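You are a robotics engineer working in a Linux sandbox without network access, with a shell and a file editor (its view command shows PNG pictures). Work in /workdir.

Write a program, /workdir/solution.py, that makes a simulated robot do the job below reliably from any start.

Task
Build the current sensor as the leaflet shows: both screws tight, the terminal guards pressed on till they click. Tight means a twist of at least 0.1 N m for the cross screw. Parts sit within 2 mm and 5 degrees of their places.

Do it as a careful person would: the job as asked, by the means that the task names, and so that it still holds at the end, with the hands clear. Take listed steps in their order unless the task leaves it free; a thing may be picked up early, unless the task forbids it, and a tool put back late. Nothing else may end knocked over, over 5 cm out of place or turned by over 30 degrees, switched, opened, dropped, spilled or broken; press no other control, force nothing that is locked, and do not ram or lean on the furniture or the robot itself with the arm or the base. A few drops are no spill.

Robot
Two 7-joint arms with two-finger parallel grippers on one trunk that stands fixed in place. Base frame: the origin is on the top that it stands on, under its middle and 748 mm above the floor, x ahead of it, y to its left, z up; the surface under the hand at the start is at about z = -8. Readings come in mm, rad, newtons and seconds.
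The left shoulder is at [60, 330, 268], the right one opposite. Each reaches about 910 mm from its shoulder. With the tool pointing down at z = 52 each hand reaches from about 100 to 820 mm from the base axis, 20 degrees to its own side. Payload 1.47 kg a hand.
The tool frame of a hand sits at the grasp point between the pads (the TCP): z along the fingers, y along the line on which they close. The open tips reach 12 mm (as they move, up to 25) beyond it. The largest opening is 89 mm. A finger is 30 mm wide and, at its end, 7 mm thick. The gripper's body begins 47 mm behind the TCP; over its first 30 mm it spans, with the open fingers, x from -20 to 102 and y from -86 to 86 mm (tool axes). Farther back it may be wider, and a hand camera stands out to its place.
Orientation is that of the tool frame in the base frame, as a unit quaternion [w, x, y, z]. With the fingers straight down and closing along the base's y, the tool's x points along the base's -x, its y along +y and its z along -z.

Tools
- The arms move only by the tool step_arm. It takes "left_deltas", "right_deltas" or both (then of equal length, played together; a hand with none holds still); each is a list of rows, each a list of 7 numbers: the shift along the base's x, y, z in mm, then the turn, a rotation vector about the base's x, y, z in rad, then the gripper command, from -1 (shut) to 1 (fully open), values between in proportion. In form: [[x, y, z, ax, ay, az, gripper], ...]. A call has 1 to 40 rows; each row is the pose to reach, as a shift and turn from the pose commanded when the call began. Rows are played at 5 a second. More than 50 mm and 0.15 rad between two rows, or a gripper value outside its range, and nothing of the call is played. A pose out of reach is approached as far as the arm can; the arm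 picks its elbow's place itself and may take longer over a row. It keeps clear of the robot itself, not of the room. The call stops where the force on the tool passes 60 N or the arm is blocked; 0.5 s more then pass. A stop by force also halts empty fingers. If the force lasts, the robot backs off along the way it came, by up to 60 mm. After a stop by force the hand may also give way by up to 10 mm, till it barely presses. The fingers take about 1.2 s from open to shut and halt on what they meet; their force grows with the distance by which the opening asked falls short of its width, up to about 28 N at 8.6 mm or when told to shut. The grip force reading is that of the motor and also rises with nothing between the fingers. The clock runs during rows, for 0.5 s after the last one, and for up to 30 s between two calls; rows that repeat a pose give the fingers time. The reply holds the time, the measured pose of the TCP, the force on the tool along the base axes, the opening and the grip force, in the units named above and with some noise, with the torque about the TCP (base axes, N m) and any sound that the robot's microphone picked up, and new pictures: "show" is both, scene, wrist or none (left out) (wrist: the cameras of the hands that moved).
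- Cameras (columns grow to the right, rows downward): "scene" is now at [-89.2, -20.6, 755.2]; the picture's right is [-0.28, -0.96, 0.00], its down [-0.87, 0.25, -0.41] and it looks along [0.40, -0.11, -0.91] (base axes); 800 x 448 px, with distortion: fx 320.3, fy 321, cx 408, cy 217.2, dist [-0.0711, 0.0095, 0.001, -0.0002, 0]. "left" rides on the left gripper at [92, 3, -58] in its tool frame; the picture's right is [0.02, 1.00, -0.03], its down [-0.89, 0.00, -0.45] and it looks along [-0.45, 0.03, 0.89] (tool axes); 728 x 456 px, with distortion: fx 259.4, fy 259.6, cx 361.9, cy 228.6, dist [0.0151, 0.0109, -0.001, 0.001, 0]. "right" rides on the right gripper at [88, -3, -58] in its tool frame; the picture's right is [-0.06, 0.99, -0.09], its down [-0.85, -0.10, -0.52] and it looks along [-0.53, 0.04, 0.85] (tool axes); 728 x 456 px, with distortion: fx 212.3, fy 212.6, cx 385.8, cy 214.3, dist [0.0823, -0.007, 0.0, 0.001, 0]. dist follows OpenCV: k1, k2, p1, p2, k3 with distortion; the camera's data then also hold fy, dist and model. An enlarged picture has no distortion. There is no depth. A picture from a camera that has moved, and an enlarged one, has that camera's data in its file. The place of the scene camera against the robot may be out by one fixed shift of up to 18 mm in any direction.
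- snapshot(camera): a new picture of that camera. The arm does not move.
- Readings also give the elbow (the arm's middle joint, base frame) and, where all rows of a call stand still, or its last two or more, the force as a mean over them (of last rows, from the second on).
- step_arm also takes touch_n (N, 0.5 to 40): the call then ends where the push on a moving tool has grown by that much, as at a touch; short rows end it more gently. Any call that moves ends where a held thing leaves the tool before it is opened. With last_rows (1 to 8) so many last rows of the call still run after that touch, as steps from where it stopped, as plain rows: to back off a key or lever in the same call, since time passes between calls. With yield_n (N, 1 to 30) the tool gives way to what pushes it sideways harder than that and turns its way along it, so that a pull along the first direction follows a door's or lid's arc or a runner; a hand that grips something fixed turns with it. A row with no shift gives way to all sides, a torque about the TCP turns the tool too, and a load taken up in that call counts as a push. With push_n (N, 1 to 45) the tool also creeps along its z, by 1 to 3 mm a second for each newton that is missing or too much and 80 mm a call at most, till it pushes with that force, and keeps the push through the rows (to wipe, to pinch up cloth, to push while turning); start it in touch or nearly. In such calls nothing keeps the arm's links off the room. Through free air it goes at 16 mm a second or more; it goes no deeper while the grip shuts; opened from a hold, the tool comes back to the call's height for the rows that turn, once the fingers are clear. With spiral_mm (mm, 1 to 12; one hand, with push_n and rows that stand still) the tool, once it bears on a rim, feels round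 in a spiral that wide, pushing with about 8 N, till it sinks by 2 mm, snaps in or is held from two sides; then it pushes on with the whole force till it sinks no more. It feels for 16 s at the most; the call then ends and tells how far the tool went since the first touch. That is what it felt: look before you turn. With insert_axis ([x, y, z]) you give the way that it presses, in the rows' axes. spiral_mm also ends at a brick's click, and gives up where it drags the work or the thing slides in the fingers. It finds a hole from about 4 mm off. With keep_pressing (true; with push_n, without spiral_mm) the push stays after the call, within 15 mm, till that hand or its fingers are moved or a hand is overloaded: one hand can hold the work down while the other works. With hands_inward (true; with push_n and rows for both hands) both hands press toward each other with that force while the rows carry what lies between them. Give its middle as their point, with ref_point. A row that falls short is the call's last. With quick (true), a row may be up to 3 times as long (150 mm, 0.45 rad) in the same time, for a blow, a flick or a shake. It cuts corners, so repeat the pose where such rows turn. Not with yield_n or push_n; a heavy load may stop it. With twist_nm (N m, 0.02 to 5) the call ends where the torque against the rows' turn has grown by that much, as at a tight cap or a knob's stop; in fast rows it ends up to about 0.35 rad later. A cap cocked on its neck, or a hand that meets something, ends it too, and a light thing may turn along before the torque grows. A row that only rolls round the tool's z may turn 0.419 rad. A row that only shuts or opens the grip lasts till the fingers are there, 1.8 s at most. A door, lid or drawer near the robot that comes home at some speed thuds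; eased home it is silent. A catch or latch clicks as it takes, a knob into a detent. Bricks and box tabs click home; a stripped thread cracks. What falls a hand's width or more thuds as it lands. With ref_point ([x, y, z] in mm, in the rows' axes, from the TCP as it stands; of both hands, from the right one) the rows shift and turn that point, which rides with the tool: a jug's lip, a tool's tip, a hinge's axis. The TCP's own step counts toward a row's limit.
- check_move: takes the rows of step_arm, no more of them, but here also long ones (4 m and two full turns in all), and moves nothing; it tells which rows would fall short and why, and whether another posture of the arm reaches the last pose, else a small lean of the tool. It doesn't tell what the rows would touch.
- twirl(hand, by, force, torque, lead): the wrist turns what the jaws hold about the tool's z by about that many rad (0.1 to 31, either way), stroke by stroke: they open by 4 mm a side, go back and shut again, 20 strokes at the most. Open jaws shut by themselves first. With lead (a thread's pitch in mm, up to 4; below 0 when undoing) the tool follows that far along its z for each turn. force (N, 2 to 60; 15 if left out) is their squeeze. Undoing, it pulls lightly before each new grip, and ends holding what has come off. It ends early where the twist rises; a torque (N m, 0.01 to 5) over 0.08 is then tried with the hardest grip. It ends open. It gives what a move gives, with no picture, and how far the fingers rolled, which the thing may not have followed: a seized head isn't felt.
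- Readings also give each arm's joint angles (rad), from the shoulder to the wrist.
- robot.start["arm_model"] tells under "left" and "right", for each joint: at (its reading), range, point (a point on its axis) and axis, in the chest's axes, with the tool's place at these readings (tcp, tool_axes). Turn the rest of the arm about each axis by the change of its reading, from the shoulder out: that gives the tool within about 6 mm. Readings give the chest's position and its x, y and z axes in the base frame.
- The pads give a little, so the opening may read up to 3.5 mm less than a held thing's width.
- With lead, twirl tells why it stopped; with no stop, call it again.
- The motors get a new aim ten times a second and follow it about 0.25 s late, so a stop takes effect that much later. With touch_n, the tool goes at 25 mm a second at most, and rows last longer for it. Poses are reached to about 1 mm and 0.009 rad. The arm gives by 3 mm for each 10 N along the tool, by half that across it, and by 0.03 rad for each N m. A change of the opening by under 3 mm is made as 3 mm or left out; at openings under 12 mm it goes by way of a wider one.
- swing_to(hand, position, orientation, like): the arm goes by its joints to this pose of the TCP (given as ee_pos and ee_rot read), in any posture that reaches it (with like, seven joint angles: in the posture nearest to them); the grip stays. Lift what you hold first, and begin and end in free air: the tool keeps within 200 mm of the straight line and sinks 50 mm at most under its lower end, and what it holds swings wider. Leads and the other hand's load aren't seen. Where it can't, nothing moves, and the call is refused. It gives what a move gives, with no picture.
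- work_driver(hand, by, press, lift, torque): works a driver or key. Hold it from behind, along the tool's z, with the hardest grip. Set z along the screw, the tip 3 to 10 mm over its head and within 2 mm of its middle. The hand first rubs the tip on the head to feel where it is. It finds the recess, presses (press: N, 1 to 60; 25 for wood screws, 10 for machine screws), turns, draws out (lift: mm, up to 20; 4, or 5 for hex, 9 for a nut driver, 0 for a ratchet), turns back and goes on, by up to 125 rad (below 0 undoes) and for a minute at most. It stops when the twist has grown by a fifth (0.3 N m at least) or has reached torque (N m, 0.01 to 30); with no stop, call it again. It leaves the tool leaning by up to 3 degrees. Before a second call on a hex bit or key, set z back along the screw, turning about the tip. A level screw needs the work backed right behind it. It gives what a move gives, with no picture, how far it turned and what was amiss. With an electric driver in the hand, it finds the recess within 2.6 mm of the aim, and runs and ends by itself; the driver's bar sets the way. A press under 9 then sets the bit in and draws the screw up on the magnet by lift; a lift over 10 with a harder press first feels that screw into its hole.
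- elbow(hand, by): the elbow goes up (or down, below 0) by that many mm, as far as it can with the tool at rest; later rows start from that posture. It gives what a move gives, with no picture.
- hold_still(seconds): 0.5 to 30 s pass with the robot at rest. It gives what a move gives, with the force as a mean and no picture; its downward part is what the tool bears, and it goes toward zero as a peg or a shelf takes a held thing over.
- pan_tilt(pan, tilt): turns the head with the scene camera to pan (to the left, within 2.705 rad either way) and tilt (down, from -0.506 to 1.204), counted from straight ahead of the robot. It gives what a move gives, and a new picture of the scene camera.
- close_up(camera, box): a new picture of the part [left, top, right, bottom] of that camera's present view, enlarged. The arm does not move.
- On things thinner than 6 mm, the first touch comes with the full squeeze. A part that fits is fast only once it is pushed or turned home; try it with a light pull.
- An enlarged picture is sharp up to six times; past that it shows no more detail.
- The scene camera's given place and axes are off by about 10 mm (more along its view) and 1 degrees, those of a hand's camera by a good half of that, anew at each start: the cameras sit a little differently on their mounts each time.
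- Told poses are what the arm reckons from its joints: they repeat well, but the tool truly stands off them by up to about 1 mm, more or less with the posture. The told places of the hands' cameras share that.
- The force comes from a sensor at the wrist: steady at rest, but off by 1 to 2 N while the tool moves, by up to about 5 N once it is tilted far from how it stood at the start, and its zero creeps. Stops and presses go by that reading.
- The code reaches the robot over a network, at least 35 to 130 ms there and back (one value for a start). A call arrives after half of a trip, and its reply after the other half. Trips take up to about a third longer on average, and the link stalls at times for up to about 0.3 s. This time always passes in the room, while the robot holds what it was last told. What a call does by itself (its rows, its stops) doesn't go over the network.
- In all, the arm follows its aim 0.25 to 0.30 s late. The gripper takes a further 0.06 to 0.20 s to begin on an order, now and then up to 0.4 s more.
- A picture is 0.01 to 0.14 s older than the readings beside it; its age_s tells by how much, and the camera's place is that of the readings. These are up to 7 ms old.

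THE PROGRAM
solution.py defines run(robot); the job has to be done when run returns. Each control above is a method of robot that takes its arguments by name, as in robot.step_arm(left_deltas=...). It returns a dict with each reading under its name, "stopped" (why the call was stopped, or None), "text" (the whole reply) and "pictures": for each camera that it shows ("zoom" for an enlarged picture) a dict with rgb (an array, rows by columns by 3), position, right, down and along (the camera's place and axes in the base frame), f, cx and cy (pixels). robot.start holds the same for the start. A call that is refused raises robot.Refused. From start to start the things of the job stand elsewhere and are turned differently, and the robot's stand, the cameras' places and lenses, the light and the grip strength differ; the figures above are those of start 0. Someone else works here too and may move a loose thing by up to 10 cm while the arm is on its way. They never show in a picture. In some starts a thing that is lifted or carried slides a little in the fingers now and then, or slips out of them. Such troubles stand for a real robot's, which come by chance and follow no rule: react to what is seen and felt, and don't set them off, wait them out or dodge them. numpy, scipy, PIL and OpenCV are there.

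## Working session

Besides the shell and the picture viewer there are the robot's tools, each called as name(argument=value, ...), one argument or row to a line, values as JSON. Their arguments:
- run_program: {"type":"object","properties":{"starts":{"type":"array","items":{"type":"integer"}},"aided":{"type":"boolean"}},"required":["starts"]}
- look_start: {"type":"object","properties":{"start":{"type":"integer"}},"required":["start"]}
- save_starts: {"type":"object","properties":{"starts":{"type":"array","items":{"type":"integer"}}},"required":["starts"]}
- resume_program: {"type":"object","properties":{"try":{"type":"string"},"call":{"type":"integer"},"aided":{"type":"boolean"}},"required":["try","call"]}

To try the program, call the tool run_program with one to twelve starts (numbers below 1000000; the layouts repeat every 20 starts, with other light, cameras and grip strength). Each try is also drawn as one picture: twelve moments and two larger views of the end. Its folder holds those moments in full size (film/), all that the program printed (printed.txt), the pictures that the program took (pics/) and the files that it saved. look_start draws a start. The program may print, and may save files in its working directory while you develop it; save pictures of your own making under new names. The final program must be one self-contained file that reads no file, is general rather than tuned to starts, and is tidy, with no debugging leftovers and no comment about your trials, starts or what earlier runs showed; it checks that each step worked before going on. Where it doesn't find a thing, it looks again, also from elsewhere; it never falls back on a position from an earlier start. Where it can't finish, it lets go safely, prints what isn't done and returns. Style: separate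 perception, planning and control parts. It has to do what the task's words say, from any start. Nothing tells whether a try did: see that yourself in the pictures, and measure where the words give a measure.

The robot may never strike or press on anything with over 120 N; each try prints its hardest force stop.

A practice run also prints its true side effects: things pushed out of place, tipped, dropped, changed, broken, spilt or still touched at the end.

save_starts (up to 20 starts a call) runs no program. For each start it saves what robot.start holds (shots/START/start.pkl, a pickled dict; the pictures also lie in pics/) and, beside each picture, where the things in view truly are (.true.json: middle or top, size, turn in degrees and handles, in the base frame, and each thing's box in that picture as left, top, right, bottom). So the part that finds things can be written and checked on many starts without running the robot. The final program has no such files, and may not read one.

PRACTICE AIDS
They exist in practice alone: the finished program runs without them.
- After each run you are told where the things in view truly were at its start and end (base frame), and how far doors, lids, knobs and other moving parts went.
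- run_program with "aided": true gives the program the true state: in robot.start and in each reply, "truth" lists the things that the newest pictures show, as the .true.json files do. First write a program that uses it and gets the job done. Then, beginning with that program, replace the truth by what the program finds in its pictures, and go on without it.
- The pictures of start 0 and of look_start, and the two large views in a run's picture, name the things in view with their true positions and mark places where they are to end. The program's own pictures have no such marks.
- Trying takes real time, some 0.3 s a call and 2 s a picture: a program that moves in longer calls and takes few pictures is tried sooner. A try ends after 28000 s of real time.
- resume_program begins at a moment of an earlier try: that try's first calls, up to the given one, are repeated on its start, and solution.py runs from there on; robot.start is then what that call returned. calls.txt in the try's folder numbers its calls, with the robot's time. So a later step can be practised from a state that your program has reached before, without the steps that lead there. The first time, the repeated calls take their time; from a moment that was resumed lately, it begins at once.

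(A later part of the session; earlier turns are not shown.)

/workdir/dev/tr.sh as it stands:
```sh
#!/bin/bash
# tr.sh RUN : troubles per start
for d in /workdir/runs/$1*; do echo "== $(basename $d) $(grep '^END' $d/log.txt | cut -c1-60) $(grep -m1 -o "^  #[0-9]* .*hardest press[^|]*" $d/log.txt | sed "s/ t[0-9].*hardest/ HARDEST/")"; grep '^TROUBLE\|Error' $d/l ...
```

run_program(
  starts=[217,211,213,200,203,208,210,214,215,218,219,206],
)

```text
start 217: the program ran to its end; ended at 1841 s after 1256 calls; force stops 0; side effects: none; picture: runs/050_start217/film.png
truly, at the start (base frame, mm): steel core middle [298.0, 65.0, 10.0], turned 134.0 degrees; copper bar middle [404.0, 91.0, 1.0], turned -70.0 degrees; sensing block middle [198.0, 80.0, 6.0], turned -147.0 degrees; steel core middle [123.0, -31.0, 10.0], turned 167.0 degrees; copper bar middle [444.0, -21.0, 13.0], turned -74.0 degrees; sensing block middle [192.0, -85.0, 6.0], turned -29.0 degrees; steel core middle [174.0, -278.0, 10.0], turned 47.0 degrees; copper bar middle [313.0, -63.0, 1.0], turned -80.0 degrees; sensing block middle [273.0, -131.0, 6.0], turned -90.0 degrees; long circuit board middle [278.0, -564.0, 9.0], turned 108.0 degrees; cross screw middle [497.0, -40.0, 3.0], turned 72.0 degrees; terminal guard middle [406.0, -445.0, 5.0], turned -96.0 degrees; terminal guard middle [437.0, -557.0, 5.0], turned 27.0 degrees; cross screwdriver middle [462.0, -304.0, 14.0], turned -92.0 degrees; capacitor middle [635.0, 58.0, 20.0], turned -88.0 degrees; leaflet middle [632.0, -254.0, 133.0], turned -89.0 degrees
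truly, at the end (base frame, mm): copper bar middle [361.0, -227.0, 21.0], turned -91.0 degrees; copper bar middle [359.0, -271.0, 21.0], turned 88.0 degrees; copper bar middle [362.0, -183.0, 21.0], turned -91.0 degrees; long circuit board middle [361.0, -227.0, 48.0], turned -91.0 degrees; sensor hood middle [361.0, -227.0, 36.0], turned -92.0 degrees; cross screw middle [359.0, -300.0, 44.0], turned -125.0 degrees; terminal guard middle [318.0, -226.0, 30.0], turned -91.0 degrees; cross screw middle [363.0, -154.0, 44.0], turned 16.0 degrees; terminal guard middle [404.0, -228.0, 30.0], turned 88.0 degrees; current sensor base middle [361.0, -227.0, 26.0], turned -92.0 degrees; cross screwdriver middle [462.0, -305.0, 14.0], turned -91.0 degrees; leaflet middle [632.0, -254.0, 133.0], turned -89.0 degrees
The current sensor is built.

start 211: the program ran to its end; ended at 1596 s after 1081 calls; force stops 0; side effects: none; picture: runs/050_start211/film.png
truly, at the start (base frame, mm): steel core middle [159.0, 139.0, 5.0], turned -97.0 degrees; copper bar middle [387.0, 375.0, 7.0], turned -90.0 degrees; sensing block middle [263.0, 333.0, 0.0], turned 73.0 degrees; steel core middle [281.0, 13.0, 5.0], turned -86.0 degrees; copper bar middle [464.0, 332.0, 3.0], turned -81.0 degrees; sensing block middle [531.0, 393.0, 0.0], turned -175.0 degrees; copper bar middle [393.0, 247.0, -5.0], turned -108.0 degrees; long circuit board middle [267.0, -120.0, 3.0], turned 82.0 degrees; sensor hood middle [518.0, -233.0, 4.0], turned 178.0 degrees; terminal guard middle [151.0, -112.0, 0.0], turned -88.0 degrees; terminal guard middle [158.0, 35.0, 0.0], turned 91.0 degrees; capacitor middle [587.0, 462.0, 17.0], turned -131.0 degrees; cross screwdriver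 middle [470.0, 79.0, 8.0], turned -91.0 degrees; leaflet middle [618.0, 114.0, 116.0], turned -88.0 degrees; capacitor middle [621.0, 432.0, 17.0], turned -133.0 degrees; capacitor middle [617.0, 492.0, 17.0], turned -135.0 degrees
truly, at the end (base frame, mm): copper bar middle [349.0, 136.0, 16.0], turned 95.0 degrees; sensing block middle [357.0, 52.0, 25.0], turned -85.0 degrees; copper bar middle [353.0, 94.0, 16.0], turned 95.0 degrees; steel core middle [356.0, 52.0, 19.0], turned 95.0 degrees; copper bar middle [356.0, 52.0, 16.0], turned 95.0 degrees; sensing block middle [349.0, 136.0, 25.0], turned 95.0 degrees; long circuit board middle [352.0, 94.0, 41.0], turned -85.0 degrees; sensor hood middle [352.0, 94.0, 30.0], turned -85.0 degrees; cross screw middle [359.0, 24.0, 37.0], turned -104.0 degrees; terminal guard middle [311.0, 90.0, 25.0], turned -85.0 degrees; cross screw middle [346.0, 164.0, 37.0], turned 102.0 degrees; terminal guard middle [394.0, 97.0, 25.0], turned -85.0 degrees; capacitor middle [587.0, 462.0, 17.0], turned -131.0 degrees; capacitor middle [617.0, 492.0, 17.0], turned -135.0 degrees; current sensor base middle [352.0, 94.0, 20.0], turned -85.0 degrees; parts bin middle [635.0, 447.0, 31.0], turned -133.0 degrees
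The current sensor is built.

start 213: the program ran to its end; ended at 3375 s after 1316 calls; force stops 0; side effects: none; picture: runs/050_start213/film.png
truly, at the start (base frame, mm): steel core middle [269.0, 9.0, 8.0], turned -77.0 degrees; copper bar middle [454.0, 264.0, -2.0], turned -84.0 degrees; sensing block middle [294.0, 71.0, 3.0], turned 45.0 degrees; steel core middle [294.0, 125.0, 8.0], turned -6.0 degrees; copper bar middle [426.0, 190.0, 10.0], turned -78.0 degrees; sensing block middle [315.0, 185.0, 3.0], turned -45.0 degrees; steel core middle [105.0, 233.0, 8.0], turned -115.0 degrees; copper bar middle [379.0, 109.0, 7.0], turned -57.0 degrees; sensing block middle [225.0, 20.0, 3.0], turned -26.0 degrees; long circuit board middle [184.0, -203.0, 13.0], turned 13.0 degrees; sensor hood middle [478.0, -299.0, 7.0], turned -25.0 degrees; cross screw middle [301.0, -125.0, 0.0], turned 45.0 degrees; terminal guard middle [120.0, -202.0, 4.0], turned -25.0 degrees; cross screw middle [166.0, -69.0, 0.0], turned 161.0 degrees; terminal guard middle [246.0, -327.0, 3.0], turned 163.0 degrees; current sensor base middle [379.0, -62.0, 23.0], turned -84.0 degrees
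truly, at the end (base frame, mm): steel core middle [374.0, -18.0, 22.0], turned 96.0 degrees; copper bar middle [374.0, -18.0, 19.0], turned 96.0 degrees; sensing block middle [383.0, -106.0, 28.0], turned -83.0 degrees; steel core middle [378.0, -62.0, 22.0], turned -84.0 degrees; copper bar middle [383.0, -106.0, 19.0], turned 96.0 degrees; sensing block middle [378.0, -62.0, 28.0], turned -84.0 degrees; copper bar middle [378.0, -62.0, 19.0], turned -84.0 degrees; long circuit board middle [379.0, -61.0, 45.0], turned -85.0 degrees; sensor hood middle [379.0, -61.0, 34.0], turned -84.0 degrees; cross screw middle [387.0, -134.0, 41.0], turned -78.0 degrees; terminal guard middle [336.0, -66.0, 28.0], turned 96.0 degrees; cross screw middle [371.0, 11.0, 41.0], turned 89.0 degrees; terminal guard middle [421.0, -57.0, 28.0], turned -84.0 degrees; heat sink middle [590.0, 471.0, 9.0], turned -54.0 degrees; capacitor middle [602.0, 328.0, 18.0], turned -84.0 degrees; capacitor middle [606.0, 287.0, 18.0], turned -81.0 degrees
The current sensor is built.

start 200: the program ran to its end; ended at 1827 s after 1193 calls; force stops 0; side effects: none; picture: runs/050_start200/film.png
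truly, at the start (base frame, mm): steel core middle [196.0, -176.0, 4.0], turned 89.0 degrees; copper bar middle [203.0, 149.0, 6.0], turned -62.0 degrees; sensing block middle [27.0, -190.0, -1.0], turned 158.0 degrees; steel core middle [83.0, 221.0, 4.0], turned -103.0 degrees; copper bar middle [232.0, 139.0, 6.0], turned -59.0 degrees; sensing block middle [422.0, -70.0, -1.0], turned 7.0 degrees; steel core middle [194.0, 40.0, 4.0], turned -109.0 degrees; copper bar middle [275.0, 82.0, 6.0], turned -62.0 degrees; sensing block middle [78.0, 42.0, -1.0], turned 22.0 degrees; long circuit board middle [419.0, -259.0, 12.0], turned 5.0 degrees; sensor hood middle [252.0, -440.0, 3.0], turned -79.0 degrees; cross screw middle [351.0, -320.0, -4.0], turned 178.0 degrees; terminal guard middle [227.0, -255.0, -1.0], turned 35.0 degrees; terminal guard middle [135.0, -184.0, -1.0], turned -64.0 degrees; leaflet middle [605.0, -14.0, 126.0], turned -52.0 degrees; cross screwdriver middle [451.0, -31.0, 7.0], turned -52.0 degrees
truly, at the end (base frame, mm): copper bar middle [333.0, -91.0, 15.0], turned -52.0 degrees; copper bar middle [306.0, -57.0, 15.0], turned 128.0 degrees; sensing block middle [306.0, -57.0, 24.0], turned -52.0 degrees; copper bar middle [359.0, -125.0, 15.0], turned 128.0 degrees; long circuit board middle [332.0, -91.0, 41.0], turned -52.0 degrees; sensor hood middle [333.0, -91.0, 29.0], turned -52.0 degrees; cross screw middle [289.0, -35.0, 36.0], turned -119.0 degrees; terminal guard middle [299.0, -117.0, 24.0], turned -52.0 degrees; cross screw middle [376.0, -148.0, 36.0], turned 73.0 degrees; terminal guard middle [366.0, -65.0, 24.0], turned 128.0 degrees; capacitor middle [352.0, 351.0, 14.0], turned -73.0 degrees; capacitor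 middle [310.0, 336.0, 14.0], turned -76.0 degrees; parts bin middle [358.0, 327.0, 29.0], turned -74.0 degrees; parts bin middle [226.0, 498.0, 29.0], turned -66.0 degrees; capacitor middle [364.0, 307.0, 14.0], turned -74.0 degrees; capacitor middle [321.0, 294.0, 14.0], turned -72.0 degrees
The current sensor is built.

start 203: the program ran to its end; ended at 1693 s after 1042 calls; force stops 0; side effects: none; picture: runs/050_start203/film.png
truly, at the start (base frame, mm): steel core middle [224.0, 324.0, 3.0], turned -85.0 degrees; copper bar middle [477.0, 418.0, -6.0], turned -99.0 degrees; sensing block middle [280.0, 466.0, -1.0], turned -70.0 degrees; steel core middle [310.0, 366.0, 3.0], turned -64.0 degrees; copper bar middle [420.0, 331.0, 6.0], turned -107.0 degrees; sensing block middle [377.0, 446.0, -1.0], turned -67.0 degrees; steel core middle [164.0, -93.0, 3.0], turned -24.0 degrees; copper bar middle [409.0, 281.0, 6.0], turned -92.0 degrees; sensing block middle [257.0, 29.0, -1.0], turned -2.0 degrees; long circuit board middle [329.0, -91.0, 10.0], turned -61.0 degrees; sensor hood middle [453.0, -253.0, 3.0], turned 72.0 degrees; terminal guard middle [103.0, -188.0, -1.0], turned 142.0 degrees; terminal guard middle [147.0, 59.0, -1.0], turned -62.0 degrees; cross screwdriver middle [449.0, 20.0, 6.0], turned -109.0 degrees; leaflet middle [626.0, 89.0, 131.0], turned -92.0 degrees; capacitor middle [608.0, 445.0, 14.0], turned -101.0 degrees
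truly, at the end (base frame, mm): copper bar middle [345.0, 113.0, 14.0], turned 91.0 degrees; sensing block middle [345.0, 71.0, 23.0], turned 91.0 degrees; steel core middle [344.0, 155.0, 17.0], turned 91.0 degrees; copper bar middle [344.0, 155.0, 14.0], turned 91.0 degrees; sensing block middle [344.0, 155.0, 23.0], turned 91.0 degrees; copper bar middle [345.0, 71.0, 14.0], turned -89.0 degrees; long circuit board middle [345.0, 112.0, 40.0], turned -89.0 degrees; sensor hood middle [346.0, 112.0, 29.0], turned -89.0 degrees; cross screw middle [343.0, 182.0, 36.0], turned -73.0 degrees; terminal guard middle [304.0, 111.0, 23.0], turned -89.0 degrees; cross screw middle [346.0, 43.0, 36.0], turned 5.0 degrees; terminal guard middle [386.0, 113.0, 23.0], turned -89.0 degrees; capacitor middle [608.0, 445.0, 14.0], turned -101.0 degrees; current sensor base middle [345.0, 112.0, 19.0], turned -89.0 degrees; capacitor middle [619.0, 488.0, 14.0], turned -104.0 degrees
The current sensor is built.

start 208: the program ran to its end; ended at 1609 s after 1007 calls; force stops 0; side effects: none; picture: runs/050_start208/film.png
truly, at the start (base frame, mm): steel core middle [422.0, 225.0, 5.0], turned 64.0 degrees; copper bar middle [393.0, 369.0, 7.0], turned -92.0 degrees; sensing block middle [351.0, 236.0, 0.0], turned 78.0 degrees; steel core middle [528.0, 305.0, 5.0], turned 177.0 degrees; copper bar middle [432.0, 341.0, 7.0], turned -78.0 degrees; sensing block middle [244.0, 371.0, 0.0], turned 129.0 degrees; steel core middle [457.0, 456.0, 5.0], turned 113.0 degrees; copper bar middle [419.0, 291.0, 7.0], turned -107.0 degrees; sensing block middle [246.0, 307.0, 0.0], turned -91.0 degrees; long circuit board middle [218.0, -160.0, 3.0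], turned 159.0 degrees; sensor hood middle [439.0, -240.0, 4.0], turned 24.0 degrees; terminal guard middle [143.0, 4.0, 0.0], turned -74.0 degrees; terminal guard middle [115.0, -182.0, 0.0], turned -73.0 degrees; leaflet middle [674.0, 100.0, 135.0], turned -89.0 degrees; current sensor base middle [360.0, 89.0, 20.0], turned -88.0 degrees; cross screwdriver middle [503.0, 145.0, 8.0], turned -79.0 degrees
truly, at the end (base frame, mm): steel core middle [358.0, 132.0, 18.0], turned 92.0 degrees; copper bar middle [360.0, 89.0, 16.0], turned -88.0 degrees; sensing block middle [360.0, 89.0, 24.0], turned -87.0 degrees; steel core middle [362.0, 46.0, 18.0], turned -88.0 degrees; copper bar middle [361.0, 46.0, 16.0], turned 92.0 degrees; sensing block middle [359.0, 132.0, 24.0], turned 92.0 degrees; steel core middle [360.0, 89.0, 18.0], turned -88.0 degrees; copper bar middle [358.0, 132.0, 16.0], turned -88.0 degrees; sensing block middle [361.0, 46.0, 24.0], turned 92.0 degrees; long circuit board middle [360.0, 89.0, 41.0], turned -88.0 degrees; sensor hood middle [360.0, 89.0, 30.0], turned -88.0 degrees; cross screw middle [357.0, 160.0, 37.0], turned -126.0 degrees; terminal guard middle [402.0, 91.0, 24.0], turned -88.0 degrees; cross screw middle [363.0, 18.0, 37.0], turned -38.0 degrees; terminal guard middle [318.0, 88.0, 24.0], turned 92.0 degrees; capacitor middle [612.0, 450.0, 16.0], turned -78.0 degrees
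The current sensor is built.

start 210: the program ran to its end; ended at 1938 s after 1257 calls; force stops 0; side effects: none; picture: runs/050_start210/film.png
truly, at the start (base frame, mm): steel core middle [75.0, 131.0, 4.0], turned 58.0 degrees; copper bar middle [354.0, 328.0, 7.0], turned -89.0 degrees; sensing block middle [-5.0, 102.0, 0.0], turned -121.0 degrees; steel core middle [309.0, 262.0, 4.0], turned 106.0 degrees; copper bar middle [379.0, 291.0, 7.0], turned -100.0 degrees; sensing block middle [166.0, 405.0, 0.0], turned 104.0 degrees; steel core middle [174.0, 208.0, 4.0], turned -175.0 degrees; copper bar middle [360.0, 220.0, 7.0], turned -84.0 degrees; sensing block middle [167.0, 158.0, 0.0], turned 27.0 degrees; long circuit board middle [247.0, -328.0, 3.0], turned 35.0 degrees; sensor hood middle [122.0, -147.0, 4.0], turned -14.0 degrees; cross screw middle [241.0, 77.0, -3.0], turned 142.0 degrees; terminal guard middle [116.0, 18.0, 0.0], turned 132.0 degrees; cross screw middle [212.0, 129.0, -3.0], turned 104.0 degrees; terminal guard middle [365.0, -214.0, 0.0], turned -103.0 degrees; current sensor base middle [325.0, 40.0, 20.0], turned -87.0 degrees
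truly, at the end (base frame, mm): copper bar middle [324.0, 85.0, 15.0], turned -88.0 degrees; copper bar middle [327.0, -5.0, 15.0], turned 92.0 degrees; copper bar middle [325.0, 40.0, 15.0], turned -88.0 degrees; long circuit board middle [325.0, 40.0, 43.0], turned -87.0 degrees; sensor hood middle [326.0, 40.0, 31.0], turned -88.0 degrees; cross screw middle [329.0, -34.0, 38.0], turned 18.0 degrees; terminal guard middle [369.0, 42.0, 25.0], turned -88.0 degrees; cross screw middle [322.0, 114.0, 38.0], turned -161.0 degrees; terminal guard middle [282.0, 38.0, 25.0], turned 93.0 degrees; capacitor middle [586.0, 395.0, 15.0], turned -87.0 degrees; capacitor middle [586.0, 439.0, 15.0], turned -90.0 degrees; heat sink middle [552.0, 579.0, 7.0], turned -95.0 degrees; capacitor middle [630.0, 397.0, 15.0], turned -89.0 degrees; capacitor middle [630.0, 442.0, 15.0], turned -87.0 degrees; parts bin middle [582.0, 576.0, 28.0], turned -96.0 degrees; parts bin middle [629.0, 418.0, 28.0], turned -88.0 degrees
The current sensor is built.

start 214: the program ran to its end; ended at 4161 s after 3734 calls; force stops 0; side effects: none; picture: runs/050_start214/film.png
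truly, at the start (base frame, mm): steel core middle [196.0, 63.0, 10.0], turned -153.0 degrees; copper bar middle [337.0, 252.0, 1.0], turned -88.0 degrees; sensing block middle [275.0, 93.0, 6.0], turned 100.0 degrees; steel core middle [431.0, 345.0, 10.0], turned -160.0 degrees; copper bar middle [464.0, 203.0, 8.0], turned -83.0 degrees; sensing block middle [155.0, 71.0, 6.0], turned 67.0 degrees; steel core middle [125.0, 177.0, 10.0], turned 64.0 degrees; copper bar middle [333.0, 137.0, 8.0], turned -85.0 degrees; sensing block middle [235.0, 199.0, 6.0], turned 12.0 degrees; long circuit board middle [328.0, -287.0, 16.0], turned -45.0 degrees; sensor hood middle [457.0, -255.0, 10.0], turned -94.0 degrees; cross screw middle [371.0, -389.0, 3.0], turned 118.0 degrees; terminal guard middle [237.0, -260.0, 6.0], turned -71.0 degrees; cross screw middle [253.0, -120.0, 3.0], turned -77.0 degrees; terminal guard middle [138.0, -124.0, 6.0], turned 111.0 degrees; current sensor base middle [345.0, -49.0, 26.0], turned -86.0 degrees
truly, at the end (base frame, mm): steel core middle [349.0, -90.0, 24.0], turned 94.0 degrees; copper bar middle [349.0, -90.0, 21.0], turned -86.0 degrees; sensing block middle [343.0, -6.0, 30.0], turned -86.0 degrees; steel core middle [346.0, -48.0, 24.0], turned 94.0 degrees; copper bar middle [343.0, -6.0, 21.0], turned 94.0 degrees; sensing block middle [349.0, -90.0, 30.0], turned -86.0 degrees; steel core middle [343.0, -6.0, 24.0], turned 94.0 degrees; copper bar middle [346.0, -48.0, 21.0], turned -86.0 degrees; sensing block middle [346.0, -48.0, 30.0], turned -86.0 degrees; long circuit board middle [328.0, -287.0, 16.0], turned -45.0 degrees; sensor hood middle [457.0, -255.0, 10.0], turned -94.0 degrees; cross screw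 middle [371.0, -389.0, 3.0], turned 118.0 degrees; terminal guard middle [237.0, -260.0, 6.0], turned -71.0 degrees; cross screw middle [253.0, -120.0, 3.0], turned -77.0 degrees; terminal guard middle [138.0, -124.0, 6.0], turned 111.0 degrees; capacitor middle [599.0, 351.0, 22.0], turned -94.0 degrees
Gave up because no board is to be seen. Not done: board 1, hood 1, screw 1, screw 2, tightening the screws, putting the screwdriver back, terminal guard 1, terminal guard 2, centring the sensor in the fixture.

start 215: the program ran to its end; ended at 1757 s after 1050 calls; force stops 0; side effects: none; picture: runs/050_start215/film.png
truly, at the start (base frame, mm): steel core middle [158.0, 196.0, 2.0], turned 99.0 degrees; copper bar middle [432.0, 253.0, 4.0], turned -79.0 degrees; sensing block middle [244.0, 98.0, -3.0], turned 87.0 degrees; steel core middle [242.0, 176.0, 2.0], turned -64.0 degrees; copper bar middle [417.0, 179.0, 4.0], turned -105.0 degrees; sensing block middle [144.0, 22.0, -3.0], turned 146.0 degrees; steel core middle [342.0, 173.0, 2.0], turned -36.0 degrees; copper bar middle [389.0, 116.0, -8.0], turned -98.0 degrees; sensing block middle [185.0, 292.0, -3.0], turned 172.0 degrees; long circuit board middle [256.0, -232.0, 7.0], turned -133.0 degrees; sensor hood middle [340.0, -378.0, 2.0], turned 174.0 degrees; cross screw middle [254.0, -29.0, -6.0], turned 34.0 degrees; terminal guard middle [187.0, -225.0, -3.0], turned -95.0 degrees; cross screw middle [346.0, -239.0, -6.0], turned 173.0 degrees; terminal guard middle [156.0, -131.0, -3.0], turned 26.0 degrees; leaflet middle [620.0, -93.0, 123.0], turned -102.0 degrees
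truly, at the end (base frame, mm): copper bar middle [323.0, -71.0, 13.0], turned 83.0 degrees; sensing block middle [335.0, 18.0, 22.0], turned -97.0 degrees; steel core middle [329.0, -26.0, 16.0], turned -97.0 degrees; copper bar middle [335.0, 18.0, 13.0], turned -97.0 degrees; steel core middle [324.0, -71.0, 16.0], turned -97.0 degrees; copper bar middle [329.0, -26.0, 13.0], turned -97.0 degrees; long circuit board middle [330.0, -26.0, 40.0], turned -97.0 degrees; sensor hood middle [329.0, -26.0, 28.0], turned -97.0 degrees; cross screw middle [320.0, -100.0, 36.0], turned -120.0 degrees; terminal guard middle [373.0, -32.0, 22.0], turned 83.0 degrees; cross screw middle [338.0, 48.0, 36.0], turned -119.0 degrees; terminal guard middle [286.0, -21.0, 22.0], turned -97.0 degrees; capacitor middle [581.0, 272.0, 13.0], turned -119.0 degrees; capacitor middle [604.0, 309.0, 13.0], turned -122.0 degrees; cross screwdriver middle [458.0, -143.0, 5.0], turned -106.0 degrees
The current sensor is built.

start 218: the program ran to its end; ended at 1691 s after 1014 calls; force stops 0; side effects: none; picture: runs/050_start218/film.png
truly, at the start (base frame, mm): steel core middle [239.0, 363.0, 3.0], turned 176.0 degrees; copper bar middle [354.0, 298.0, -7.0], turned -58.0 degrees; sensing block middle [238.0, -96.0, -1.0], turned -106.0 degrees; steel core middle [163.0, 232.0, 3.0], turned 125.0 degrees; copper bar middle [400.0, 256.0, 5.0], turned -97.0 degrees; sensing block middle [258.0, 162.0, -1.0], turned 31.0 degrees; steel core middle [467.0, -62.0, 3.0], turned 106.0 degrees; copper bar middle [444.0, 183.0, 5.0], turned -66.0 degrees; sensing block middle [78.0, 181.0, -1.0], turned -132.0 degrees; long circuit board middle [367.0,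 -172.0, 10.0], turned 39.0 degrees; sensor hood middle [77.0, -172.0, 3.0], turned -76.0 degrees; terminal guard middle [184.0, -45.0, -2.0], turned -90.0 degrees; terminal guard middle [215.0, -338.0, -2.0], turned -52.0 degrees; capacitor middle [573.0, 360.0, 13.0], turned -60.0 degrees; capacitor middle [594.0, 322.0, 13.0], turned -57.0 degrees; capacitor middle [611.0, 387.0, 13.0], turned -57.0 degrees
truly, at the end (base frame, mm): copper bar middle [357.0, 41.0, 14.0], turned 96.0 degrees; copper bar middle [366.0, -46.0, 14.0], turned -84.0 degrees; steel core middle [358.0, 41.0, 17.0], turned -84.0 degrees; copper bar middle [362.0, -2.0, 14.0], turned -84.0 degrees; long circuit board middle [362.0, -3.0, 41.0], turned -84.0 degrees; sensor hood middle [362.0, -2.0, 29.0], turned -84.0 degrees; cross screw middle [354.0, 70.0, 36.0], turned -70.0 degrees; terminal guard middle [319.0, -7.0, 23.0], turned -84.0 degrees; cross screw middle [369.0, -75.0, 36.0], turned 20.0 degrees; terminal guard middle [405.0, 2.0, 23.0], turned 96.0 degrees; capacitor middle [573.0, 360.0, 13.0], turned -60.0 degrees; capacitor middle [594.0, 322.0, 13.0], turned -57.0 degrees; capacitor middle [611.0, 387.0, 13.0], turned -57.0 degrees; heat sink middle [583.0, 543.0, 6.0], turned -72.0 degrees; parts bin middle [623.0, 365.0, 29.0], turned -58.0 degrees
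The current sensor is built.

start 219: the program ran to its end; ended at 1796 s after 1178 calls; force stops 0; side effects: none; picture: runs/050_start219/film.png
truly, at the start (base frame, mm): steel core middle [266.0, 200.0, 6.0], turned 157.0 degrees; copper bar middle [381.0, 280.0, -4.0], turned -105.0 degrees; sensing block middle [255.0, 353.0, 1.0], turned 71.0 degrees; steel core middle [122.0, -9.0, 6.0], turned -48.0 degrees; copper bar middle [340.0, 108.0, -4.0], turned -84.0 degrees; sensing block middle [144.0, 225.0, 1.0], turned -2.0 degrees; steel core middle [242.0, 249.0, 6.0], turned -29.0 degrees; copper bar middle [390.0, 177.0, 8.0], turned -96.0 degrees; sensing block middle [203.0, 34.0, 1.0], turned -135.0 degrees; long circuit board middle [301.0, -281.0, 9.0], turned -111.0 degrees; sensor hood middle [415.0, -310.0, 5.0], turned -67.0 degrees; cross screw middle [182.0, -277.0, -2.0], turned 45.0 degrees; terminal guard middle [132.0, -132.0, 1.0], turned 154.0 degrees; cross screw middle [425.0, 84.0, -2.0], turned 111.0 degrees; terminal guard middle [618.0, -274.0, 1.0], turned -93.0 degrees; leaflet middle [622.0, 32.0, 126.0], turned -88.0 degrees
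truly, at the end (base frame, mm): steel core middle [343.0, -37.0, 20.0], turned 96.0 degrees; copper bar middle [339.0, 6.0, 17.0], turned -84.0 degrees; sensing block middle [339.0, 7.0, 26.0], turned -84.0 degrees; copper bar middle [343.0, -37.0, 17.0], turned -84.0 degrees; steel core middle [339.0, 6.0, 20.0], turned -84.0 degrees; copper bar middle [348.0, -80.0, 17.0], turned 96.0 degrees; long circuit board middle [343.0, -37.0, 43.0], turned -85.0 degrees; sensor hood middle [343.0, -36.0, 32.0], turned -84.0 degrees; cross screw middle [351.0, -108.0, 39.0], turned 33.0 degrees; terminal guard middle [301.0, -41.0, 26.0], turned -84.0 degrees; cross screw middle [336.0, 34.0, 39.0], turned -41.0 degrees; terminal guard middle [385.0, -32.0, 26.0], turned 96.0 degrees; capacitor middle [531.0, 377.0, 16.0], turned -88.0 degrees; capacitor middle [532.0, 336.0, 16.0], turned -85.0 degrees; heat sink middle [544.0, 516.0, 9.0], turned -90.0 degrees; capacitor middle [576.0, 383.0, 16.0], turned -85.0 degrees
The current sensor is built.

start 206: the program ran to its end; ended at 1955 s after 1279 calls; force stops 0; side effects: none; picture: runs/050_start206/film.png
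truly, at the start (base frame, mm): steel core middle [237.0, 307.0, 8.0], turned -156.0 degrees; copper bar middle [288.0, 406.0, -2.0], turned -123.0 degrees; sensing block middle [434.0, 545.0, 3.0], turned 150.0 degrees; steel core middle [277.0, 196.0, 8.0], turned -108.0 degrees; copper bar middle [473.0, 445.0, 6.0], turned -95.0 degrees; sensing block middle [229.0, 66.0, 3.0], turned -94.0 degrees; steel core middle [172.0, 195.0, 8.0], turned -93.0 degrees; copper bar middle [409.0, 394.0, 10.0], turned -101.0 degrees; sensing block middle [276.0, 512.0, 3.0], turned 139.0 degrees; long circuit board middle [308.0, -123.0, 6.0], turned 132.0 degrees; sensor hood middle [531.0, -106.0, 7.0], turned -165.0 degrees; terminal guard middle [111.0, 113.0, 3.0], turned 16.0 degrees; terminal guard middle [117.0, -80.0, 3.0], turned 152.0 degrees; capacitor middle [571.0, 500.0, 18.0], turned -104.0 degrees; current sensor base middle [356.0, 180.0, 23.0], turned -88.0 degrees; cross screwdriver middle [479.0, 99.0, 11.0], turned -90.0 degrees
truly, at the end (base frame, mm): copper bar middle [356.0, 180.0, 19.0], turned 91.0 degrees; copper bar middle [357.0, 137.0, 19.0], turned 91.0 degrees; copper bar middle [355.0, 222.0, 19.0], turned 91.0 degrees; long circuit board middle [356.0, 180.0, 44.0], turned -89.0 degrees; sensor hood middle [356.0, 179.0, 33.0], turned -89.0 degrees; cross screw middle [355.0, 251.0, 40.0], turned 106.0 degrees; terminal guard middle [398.0, 181.0, 27.0], turned 91.0 degrees; cross screw middle [358.0, 110.0, 40.0], turned 148.0 degrees; terminal guard middle [315.0, 179.0, 27.0], turned 91.0 degrees; current sensor base middle [356.0, 180.0, 23.0], turned -89.0 degrees; capacitor middle [571.0, 500.0, 18.0], turned -104.0 degrees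; capacitor middle [583.0, 541.0, 18.0], turned -107.0 degrees; capacitor middle [614.0, 489.0, 18.0], turned -105.0 degrees; parts bin middle [619.0, 509.0, 29.0], turned -105.0 degrees
The current sensor is built.
```

```bash
cd /workdir; rm -rf runs/*/pics; dev/tr.sh 050 | cut -c1-260; ls runs/050_start214 | head -30
```

```text
== 050_start200 END real 3437 cpu 355 left [] 
  Lost(board has slipped out of fingers) [put_in,insert,travel,pass_through,play,check_load] call 623
  Lost(screw is not where it seemed to be) [fetch,make_way,make_sure_of] call 815
== 050_start203 END real 3283 cpu 438 left [] 
  Unreachable(left arm finds no way to [117. 208.  77.]) [fetch,take,seize,travel] call 645
  Unreachable(right arm finds no way to [129. 208.  77.]) [fetch,make_way,take,seize,travel] call 659 667
== 050_start206 END real 3739 cpu 424 left [] 
  Lost(core has been moved) [fetch,take,seize] call 94
  Lost(screw did not come between fingers) [fetch,make_way,take,seize,grasp] call 734
  Lost(screw lies where no camera gets near) [fetch,make_way,hover] call 762
== 050_start208 END real 3135 cpu 322 left [] 
== 050_start210 END real 3709 cpu 469 left [] 
  Lost(sensing block has been moved) [fetch,take,seize] call 401
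  Unreachable(right arm finds no way to [  1. 171.  88.]) [fetch,take,seize,travel] call 425 433
  Unreachable(left arm finds no way to [  1. 171.  88.]) [fetch,take,seize,travel] call 441 455
  Unreachable(right arm finds no way to [  1. 171.  85.]) [fetch,make_way,take,seize,travel] call 464
  Lost(terminal guard has slipped out of fingers) [fetch,make_way,lay_down,travel,pass_through,play,check_load] call 1084
== 050_start211 END real 3363 cpu 370 left [] 
  Lost(sensing block has slipped out of fingers) [put_in,insert,travel,pass_through,play,check_load] call 502
== 050_start213 END real 6037 cpu 423 left [] 
  Lost(core has slipped out of fingers) [fetch,take,move,play,check_load] call 116
  Lost(core has slipped out of fingers) [put_in,insert,travel,pass_through,play,check_load] call 207
== 050_start214 END real 6669 cpu 2185 left ['board 1', 'hood 1', 'screw 1', 
  Lost(bar has slipped out of fingers) [put_in,insert,travel,pass_through,play,check_load] call 282
  Lost(board is not where it seemed to be) [fetch,make_way,make_sure_of] call 533
  Trouble(no board is to be seen) [fetch,locate] call 720 907
  Lost(board is not where it seemed to be) [fetch,make_way,make_sure_of] call 935
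  Trouble(no board is to be seen) [fetch,locate] call 1113 1292 1477 1659 1845 2030 2216 2398 2587 2776 2962 3141 3334 3519
  Lost(board is not where it seemed to be) [fetch,make_way,make_sure_of] call 3547
  Trouble(no board is to be seen) [fetch,locate] call 3733
== 050_start215 END real 3342 cpu 341 left [] 
  Unreachable(left arm finds no way to [ 458. -133.  150.]) [tighten_screws,fetch,take,seize,travel] call 765
== 050_start217 END real 3375 cpu 377 left [] 
  Unreachable(right arm finds no way to [ 173. -278.  105.]) [fetch,take,seize,travel] call 190
  Unreachable(left arm finds no way to [ 173. -278.   64.]) [fetch,make_way,take,seize,travel] call 216
  Unreachable(right arm finds no way to [ 233. -299.   85.]) [fetch,take,seize,travel] call 661
== 050_start218 END real 3286 cpu 377 left [] 
== 050_start219 END real 3655 cpu 350 left [] 
  Lost(core has been moved) [fetch,make_way,take,seize] call 195
  Unreachable(left arm finds no way to [461. -85. 154.]) [tighten_screws,fetch,take,seize,travel] call 805
calls.txt
film
film.png
kept
kept.pkl
log.txt
printed.txt
solution.py
state_1113.pkl
state_126.pkl
state_1292.pkl
state_1477.pkl
state_1659.pkl
state_170.pkl
state_1845.pkl
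state_2030.pkl
state_215.pkl
state_2216.pkl
state_2398.pkl
state_258.pkl
state_2587.pkl
state_2776.pkl
state_282.pkl
state_2962.pkl
state_3141.pkl
state_3334.pkl
state_345.pkl
state_3519.pkl
state_3547.pkl
state_391.pkl
```

```bash
cd /workdir && cat src/64_handle.py
```

```text
# ----------------------------------------------------------------------------------------------
# The job: finding, taking and laying down
# ----------------------------------------------------------------------------------------------

def survey(rig, world):
    """Finds the loose things with the scene camera; those that it can't see stay as they were."""
    for arm in sorted(rig.arms, key=lambda a: -a.pose[2, 3]):
        arm.park()
    view = PlanView(overview(rig), (-80, -660), (700, 660), world.table + 7, 2.0)
    keep([view.picture], 'survey')  # DEV
    world.backdrop = find_backdrop(view, world)
    found = recognise(view, world, [kind for kind in KINDS if len(world.fitted(kind)) < kind.count])
    world.things = [t for t in world.things if world.on_fixture(t.centre) or not in_sight(view.picture, t.centre)]
    world.take_note(found)
    view.blank(*[thing for thing in found if thing.trust > SURE])
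    world.backdrop = find_backdrop(view, world)
    world.surveyed = True
    log('survey', *[f'\n   {t.kind.name} {t.trust:.2f} {t.centre.round()} {np.degrees(tilt(t.pose)):.0f}' for t in world.things[2:] if t.seat is None])  # DEV


def search(rig, world, kind):
    """Looks for a thing with the hands' cameras, from one place after the other."""
    for (x, y), arm in itertools.product(((150, 480), (120, 120), (450, 450), (420, 130)), rig.arms):
        middle = np.array([x, y * arm.planner.side, world.table])
        try:
            arm.other.park()
            arm.grip(FULL_GAP)
            arm.travel(arm.view(middle, 0.0, 0.4 if x < 300 else 0.0, 360))
        except Unreachable:
            continue
        arm.rest(1)
        grid = middle + box_corners(*[np.arange(-180, 181, 20)] * 2, [0])
        view = PlanView(arm.camera.mosaic(grid, 4.0), middle[:2] - 200, middle[:2] + 200, world.table + 7, 2.0)
        keep([view.picture], 'search')  # DEV
        view.blank(*[t for t in world.things if t.trust > SURE])
        found = recognise(view, world, [kind])
        log('search', middle, [(t.centre.round(), round(t.trust, 2)) for t in found])  # DEV
        world.take_note([t for t in found if t.trust > 0.45])
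        if world.loose(kind):
            return


def search_sensor(rig, world, kind, poses):
    """Looks for a thing that may have fallen on the sensor, round one of these poses after the other."""
    for T in poses:
        thing = Thing(kind, world.shape(kind), T)
        thing.pose = shifted(T, (world.base.centre - thing.centre) * EZ)
        seen = look_closely(hover(rig, thing), thing, world, 40) > 0.62
        if seen and all(norm(thing.centre - t.centre) > 4 for t in world.fitted(kind)):
            world.take_note([thing])
            return


def locate(rig, world, kind):
    """The loose things of a kind; if none is known, they are looked for."""
    if not world.surveyed:
        survey(rig, world)
    while world.strays:
        stray = world.strays.pop()
        if sum(t.kind is stray.kind and t.trust > SURE for t in world.things) < stray.kind.count:
            search_sensor(rig, world, stray.kind, [stray.pose])
    if not world.loose(kind):
        search(rig, world, kind)
    if not world.loose(kind):
        search_sensor(rig, world, kind, [world.base.pose @ pose(place) for place in box_corners((0, -70, 70), (-35, 35), [0])])
    if not world.loose(kind):
        world.surveyed, world.empty_spots = False, []
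        raise Trouble(f"no {kind.name} is to be seen")
    return world.loose(kind)


def ruled_out(world, thing, how):
    world.empty_spots.append((thing.kind, thing.centre))
    return Lost(thing, how)


def hover(rig, thing):
    """Brings a hand's camera over a thing, unless one is there; gives that arm."""
    for arm in rig.arms:
        if norm((arm.pose[:3, 3] - thing.centre)[:2]) < thing.radius + 15 and arm.pose[2, 2] < -0.8:
            return arm
    views = [(planner.effort(T, 0) + rig.random.uniform(0, 1), arm, T) for arm, planner in rig.planners.items()
             for T in (arm.view(thing.centre, yaw, 0.45, 160 + thing.radius) for yaw in np.arange(8) * np.pi / 4)
             if planner.hand_room(T)[0] > 15]
    if not views:
        raise ruled_out(rig.world, thing, "lies where no camera gets near")
    _, arm, T = min(views, key=first)
    arm.other.park()
    arm.travel(T)
    return arm


def pictures_around(arm, thing, margin):
    """Close-ups of a thing from where the hand is and from two places beside that."""
    here, box = arm.pose, apply(thing.pose, thing.shape.box)
    pictures, side = [arm.camera.close_up(box, margin)], unit(here[:3, 1] * (1, 1, 0))
    for way in (side, -side, np.cross(side, EZ), np.cross(EZ, side)):
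        planner, poses = arm.planner, blend(arm.pose, shifted(here, 45 * way + 5 * EZ), 46)
        if len(pictures) < 3 and planner.hand_room(poses).min() > 12 and planner.follow(arm.joints, poses) is not None:
            arm.play(poses)
            arm.rest(1)
            pictures.append(arm.camera.close_up(box, margin))
    return pictures


def measure_base(arm, world):
    picture = arm.camera.close_up(apply(world.base.pose, world.base.shape.box), 6)
    fit = find_base_again(picture, world)
    keep([picture], 'base', tool=arm.pose, prior=world.base.pose, fit=fit.pose)  # DEV
    log('base', round(fit.support, 2), difference(world.base.pose, fit.pose)[0], round(1e3 * difference(world.base.pose, fit.pose)[1][2]))  # DEV
    if fit.support > 0.4:
        world.move_base(pose(fit.pose[:3, 3], rot(heading(fit.pose) * EZ)))


def look_closely(arm, thing, world, reach=15):
    """Measures a resting thing and its neighbours; gives the share of its edges that the pictures confirm."""
    arm.rest(1)
    if world.on_fixture(thing.centre):
        measure_base(arm, world)
    neighbours = world.near(thing.centre, thing.radius + 45, [thing, world.fixture, world.base, *world.fitted()])
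    wide = arm.camera.close_up(apply(thing.pose, thing.shape.box), 55) if neighbours else None
    for other in neighbours:
        if share_in_view(wide, other) > 0.4:
            fit = find_again(wide, other, 7)
            log('neighbour', other.kind.name, round(fit.support, 2), difference(other.pose, fit.pose)[0])  # DEV
            if fit.support > 0.45:
                other.pose = settled(other.kind, other.shape, unrolled(other.kind, fit.pose), world.table, wide.eye)
    pictures = pictures_around(arm, thing, reach + 5)
    fit = find_resting(pictures, thing, world, reach)
    log('look', thing.kind.name, round(fit.support, 2), fit.pose[:3, 3], difference(thing.pose, fit.pose)[0], round(np.degrees(tilt(fit.pose))), 'views', len(pictures))  # DEV
    keep(pictures, 'look', fit=fit.pose, kind=thing.kind.name, prior=thing.pose, reach=reach, world=world_state(world))  # DEV
    if fit.support > 0.45:
        thing.pose, thing.trust, thing.measured = fit.pose, fit.support, True
    return fit.support


def make_sure_of(arm, thing, world):
    if look_closely(arm, thing, world) <= 0.45:
        raise ruled_out(world, thing, "is not where it seemed to be")


def creep(arm, target, heights, direction=EZ, touch=5.0):
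    """Nears the target in stages, making up for the arm's lag at each; tells whether it met something."""
    return any(arm.move(shifted(target, height * direction), touch_n=touch) for height in heights)


def seize(plan, world, planning):
    """Gets hold of a thing; gives the plan as it stands after a close look, or None if there is none then."""
    arm, thing = plan.arm, plan.thing
    arm.grip(plan.opening)
    arm.travel(backed(plan.tool, min(standoff(world, plan.tool, plan.opening, thing), 50 + thing.radius)), plan.way)
    make_sure_of(arm, thing, world)
    plan = None if burdens(world, thing) else planning({arm: arm.planner}, world, thing)
    if plan is None:
        return None
    log('plan', arm.side, round(plan.cost, 1), 'hold', plan.hold.tool[:3, 3], plan.hold.tool[:3, 2], 'open', round(plan.opening - plan.hold.width), 'to', plan.place[:3, 3], plan.place[2, :3], len(plan.way))  # DEV
    arm.grip(plan.opening)
    arm.travel(backed(plan.tool, 35), plan.way)
    arm.rest(1)
    picture = arm.camera.close_up(apply(thing.pose, thing.shape.box), 6)
    fit = fit_pose([picture], *thing.screen, (1, 1, 0, 0, 0, 0.02), 1.5, screens_round(world, thing))
    keep([picture], 'near', fit=fit.pose, kind=thing.kind.name)  # DEV
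    log('check', round(fit.support, 2), difference(thing.pose, fit.pose)[0])  # DEV
    if fit.support < 0.6 * thing.trust:
        raise Lost(thing, "has been moved")
    thing.pose = fit.pose
    world.homes.setdefault(thing.kind, thing.pose)
    grasp(plan)
    return plan


def take(plan, world, planning):
    """Picks a thing up; gives the plan that was followed, or None if the hand is empty after all."""
    arm = plan.arm
    arm.other.park()
    plan = seize(plan, world, planning)
    if plan is None:
        return None
    hangers = [(thing, inverse(plan.thing.pose) @ thing.pose) for thing in wedged_onto(world, plan.thing)]
    arm.move(arm.planner.raised(arm.pose), 10)
    return pull_off(arm, *hangers[0], world) if hangers else plan


def draw_steadily(arm, direction, length=90.0, pull=16.0):
    """Moves the hand in a direction, only as fast as what it holds gives way to a moderate pull."""
    start, idle = arm.pose, arm.read("ft_force")
    for _ in range(120):
        if (arm.pose - start)[:3, 3] @ direction > length:
            return
        if (idle - arm.read("ft_force")) @ direction > pull:
            arm.rig.call("hold_still", seconds=30)
        else:
            arm.shift(3 * direction)
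    arm.release(18)
    arm.move(backed(arm.pose, 60))
    raise Trouble("two parts do not come apart")


def pull_off(holder, thing, T, world):
    """Draws a thing that sticks in the holder's load at pose T off it with the other hand, and lays both down."""
    puller, load, world.surveyed = holder.other, holder.load, False
    shape, load.shape = load.shape, load.shape.joined(thing.shape, T)
    try:
        holder.travel(presenting_pose(holder.planner, apply(holder.load_pose, T[:3, 3])))
    finally:
        load.shape, load.pose = shape, holder.pose @ holder.load_pose
    thing.pose = load.pose @ T
    plan = plan_moving({puller: puller.planner}, world, thing)
    if plan and seize(plan, world, plan_moving):
        draw_steadily(puller, unit((puller.pose - holder.pose)[:3, 3] * (1, 1, 0)))
        lay_down(puller, world)
    lay_down(holder, world)


def grasp(plan):
    """Brings the open fingers round the thing and shuts them."""
    arm, thing = plan.arm, plan.thing
    creep(arm, plan.tool, (16, 6, 2, 0), -plan.tool[:3, 2])
    log('at grasp', difference(arm.pose, plan.tool)[0])  # DEV
    if norm(difference(arm.pose, plan.tool)[0]) < 2.5:
        arm.grip(0)
    if not max(plan.hold.width - 3.5, 1.5) < arm.gap < plan.hold.width + 2.5:
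        arm.planner.setbacks.append((3, plan.tool))
        arm.grip(plan.opening)
        arm.move(backed(arm.pose, 40))
        raise Lost(thing, "did not come between the fingers")
    arm.load, arm.hold, arm.load_pose = thing, plan.hold, squeezed(inverse(arm.pose) @ thing.pose, plan.hold)


def squeezed(T, hold):
    """The pose in the tool frame that a thing takes when the pads have centred it and turned it square."""
    grip = T @ hold.tool
    square = rot(np.cross(grip[:3, 1], EY)) @ grip[:3, :3]
    return pose(grip[:3, 3] * (1, 0, 1), square) @ inverse(hold.tool)


def measure_load(arm, cameras=(), swivels=()):
    """Finds how the load sits between the fingers now; gives the share of its edges that the pictures confirm.

    The search begins at its last pose, and also at the pose in which it was taken, swivelled by the given angles.
    """
    arm.rest(1)
    thing = arm.load
    thing.pose = arm.pose @ arm.load_pose
    pictures = [camera.close_up(apply(thing.pose, thing.shape.box), 8) for camera in (arm.camera, *cameras)]
    guesses = [thing.pose] + [arm.pose @ turn(angle * EY) @ inverse(arm.hold.tool) for angle in swivels]
    fit = best_supported(find_in_hand(pictures, Thing(thing.kind, thing.shape, T), arm.pose) for T in guesses)
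    keep(pictures, 'held', tool=arm.pose, prior=thing.pose, fit=fit.pose, kind=thing.kind.name)  # DEV
    log('held', round(fit.support, 2), difference(arm.load_pose, inverse(arm.pose) @ fit.pose)[0], (1e3 * difference(arm.load_pose, inverse(arm.pose) @ fit.pose)[1]).round(), 'at', (inverse(arm.pose) @ fit.pose)[:3, 3])  # DEV
    if fit.support > 0.4:
        thing.pose, arm.load_pose = fit.pose, inverse(arm.pose) @ fit.pose
    return fit.support


def set_down(arm, tool):
    """Lowers the load toward this tool pose till it bears on something, and lets go."""
    creep(arm, tool, (14, 4, -4), touch=3.0)
    log('laid down', arm.load.kind.name, tool[:3, 3], difference(arm.pose, tool)[0])  # DEV
    thing = arm.load
    arm.release(10)
    arm.move(shifted(backed(arm.pose, 35), 10 * EZ), 15)
    thing.pose = levelled(thing.kind, thing.shape, thing.pose, arm.world.table)


def lay_down(arm, world, place=None):
    """Lays the load on the table, at the given pose or else on a free patch."""
    arm.other.park()
    arm.load.pose = arm.pose @ arm.load_pose
    places = [T for _, T in sorted(free_places(world, arm.load, arm.hold), key=first)]
    tools = [T @ arm.hold.tool for T in [place, *places] if T is not None]
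    tools = [T for T in tools if arm.planner.effort(T, LIFT) < np.inf]
    if not tools:
        raise Unreachable(f"there is no place for the {arm.load.kind.name}")
    tool = next((T for T in tools if arm.ways(shifted(T, LIFT * EZ), [T])), tools[0])
    arm.travel(shifted(tool, LIFT * EZ), [tool])
    set_down(arm, tool)


def push(plan, world):
    """Pushes a thing to the plan's place with the shut fingers."""
    arm, end = plan.arm, plan.place @ plan.hold.tool
    log('push', plan.thing.kind.name, plan.tool[:3, 3], end[:3, 3], plan.tool[:3, 0])  # DEV
    arm.other.park()
    arm.grip(0)
    arm.travel(backed(plan.tool, 50), [plan.tool, end])
    world.surveyed = plan.thing.measured = False
    arm.planner.setbacks.append((3, plan.tool))
    if not creep(arm, plan.tool, (16, 4, 0), touch=3.0) and not arm.move(end, 5, touch_n=8):
        plan.thing.pose = plan.place
    arm.shift(50 * EZ, 12)


def make_way(rig, world, things):
    """Lays one of the things, or a part that lies on or next to it, on a free patch; failing that, pushes it out."""
    on_top = [t for thing in things for t in burdens(world, thing)]
    doubtful = [thing for thing in on_top if not thing.measured]
    for thing in [] if doubtful else on_top + things + parts_round(world, things):
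        plan = None if burdens(world, thing) else plan_moving(rig.planners, world, thing)
        log('make way', thing.kind and thing.kind.name, thing.centre, plan and plan.cost)  # DEV
        if plan:
            if plan := take(plan, world, plan_moving):
                lay_down(plan.arm, world, plan.place)
            return
    thing = (doubtful + things)[0]
    if thing.measured and (plan := plan_pushing(rig.planners, world, thing)):
        push(plan, world)
    else:
        make_sure_of(hover(rig, thing), thing, world)


def fetch(rig, world, kind, planning):
    """Takes a thing of this kind in hand, first one that lies on the sensor; gives the plan that was followed."""
    for _ in range(8):
        things = locate(rig, world, kind)
        things = [t for t in things if world.on_fixture(t.centre)] or things
        plans = [planning(rig.planners, world, thing) for thing in things if not burdens(world, thing)]
        log('plans', [p and (p.arm.side, round(float(p.cost), 1), p.thing.centre.round().tolist()) for p in plans], 'cpu', round(time.process_time()))  # DEV
        plan = cheapest(p for p in plans if p and p.thing.trust > SURE) or cheapest(plans)
        if plan is None:
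            make_way(rig, world, things)
        elif plan := take(plan, world, planning):
            return plan
    for planner in rig.planners.values():
        planner.setbacks.clear()
    raise ruled_out(world, things[0], "lies where no hand gets at it")
```

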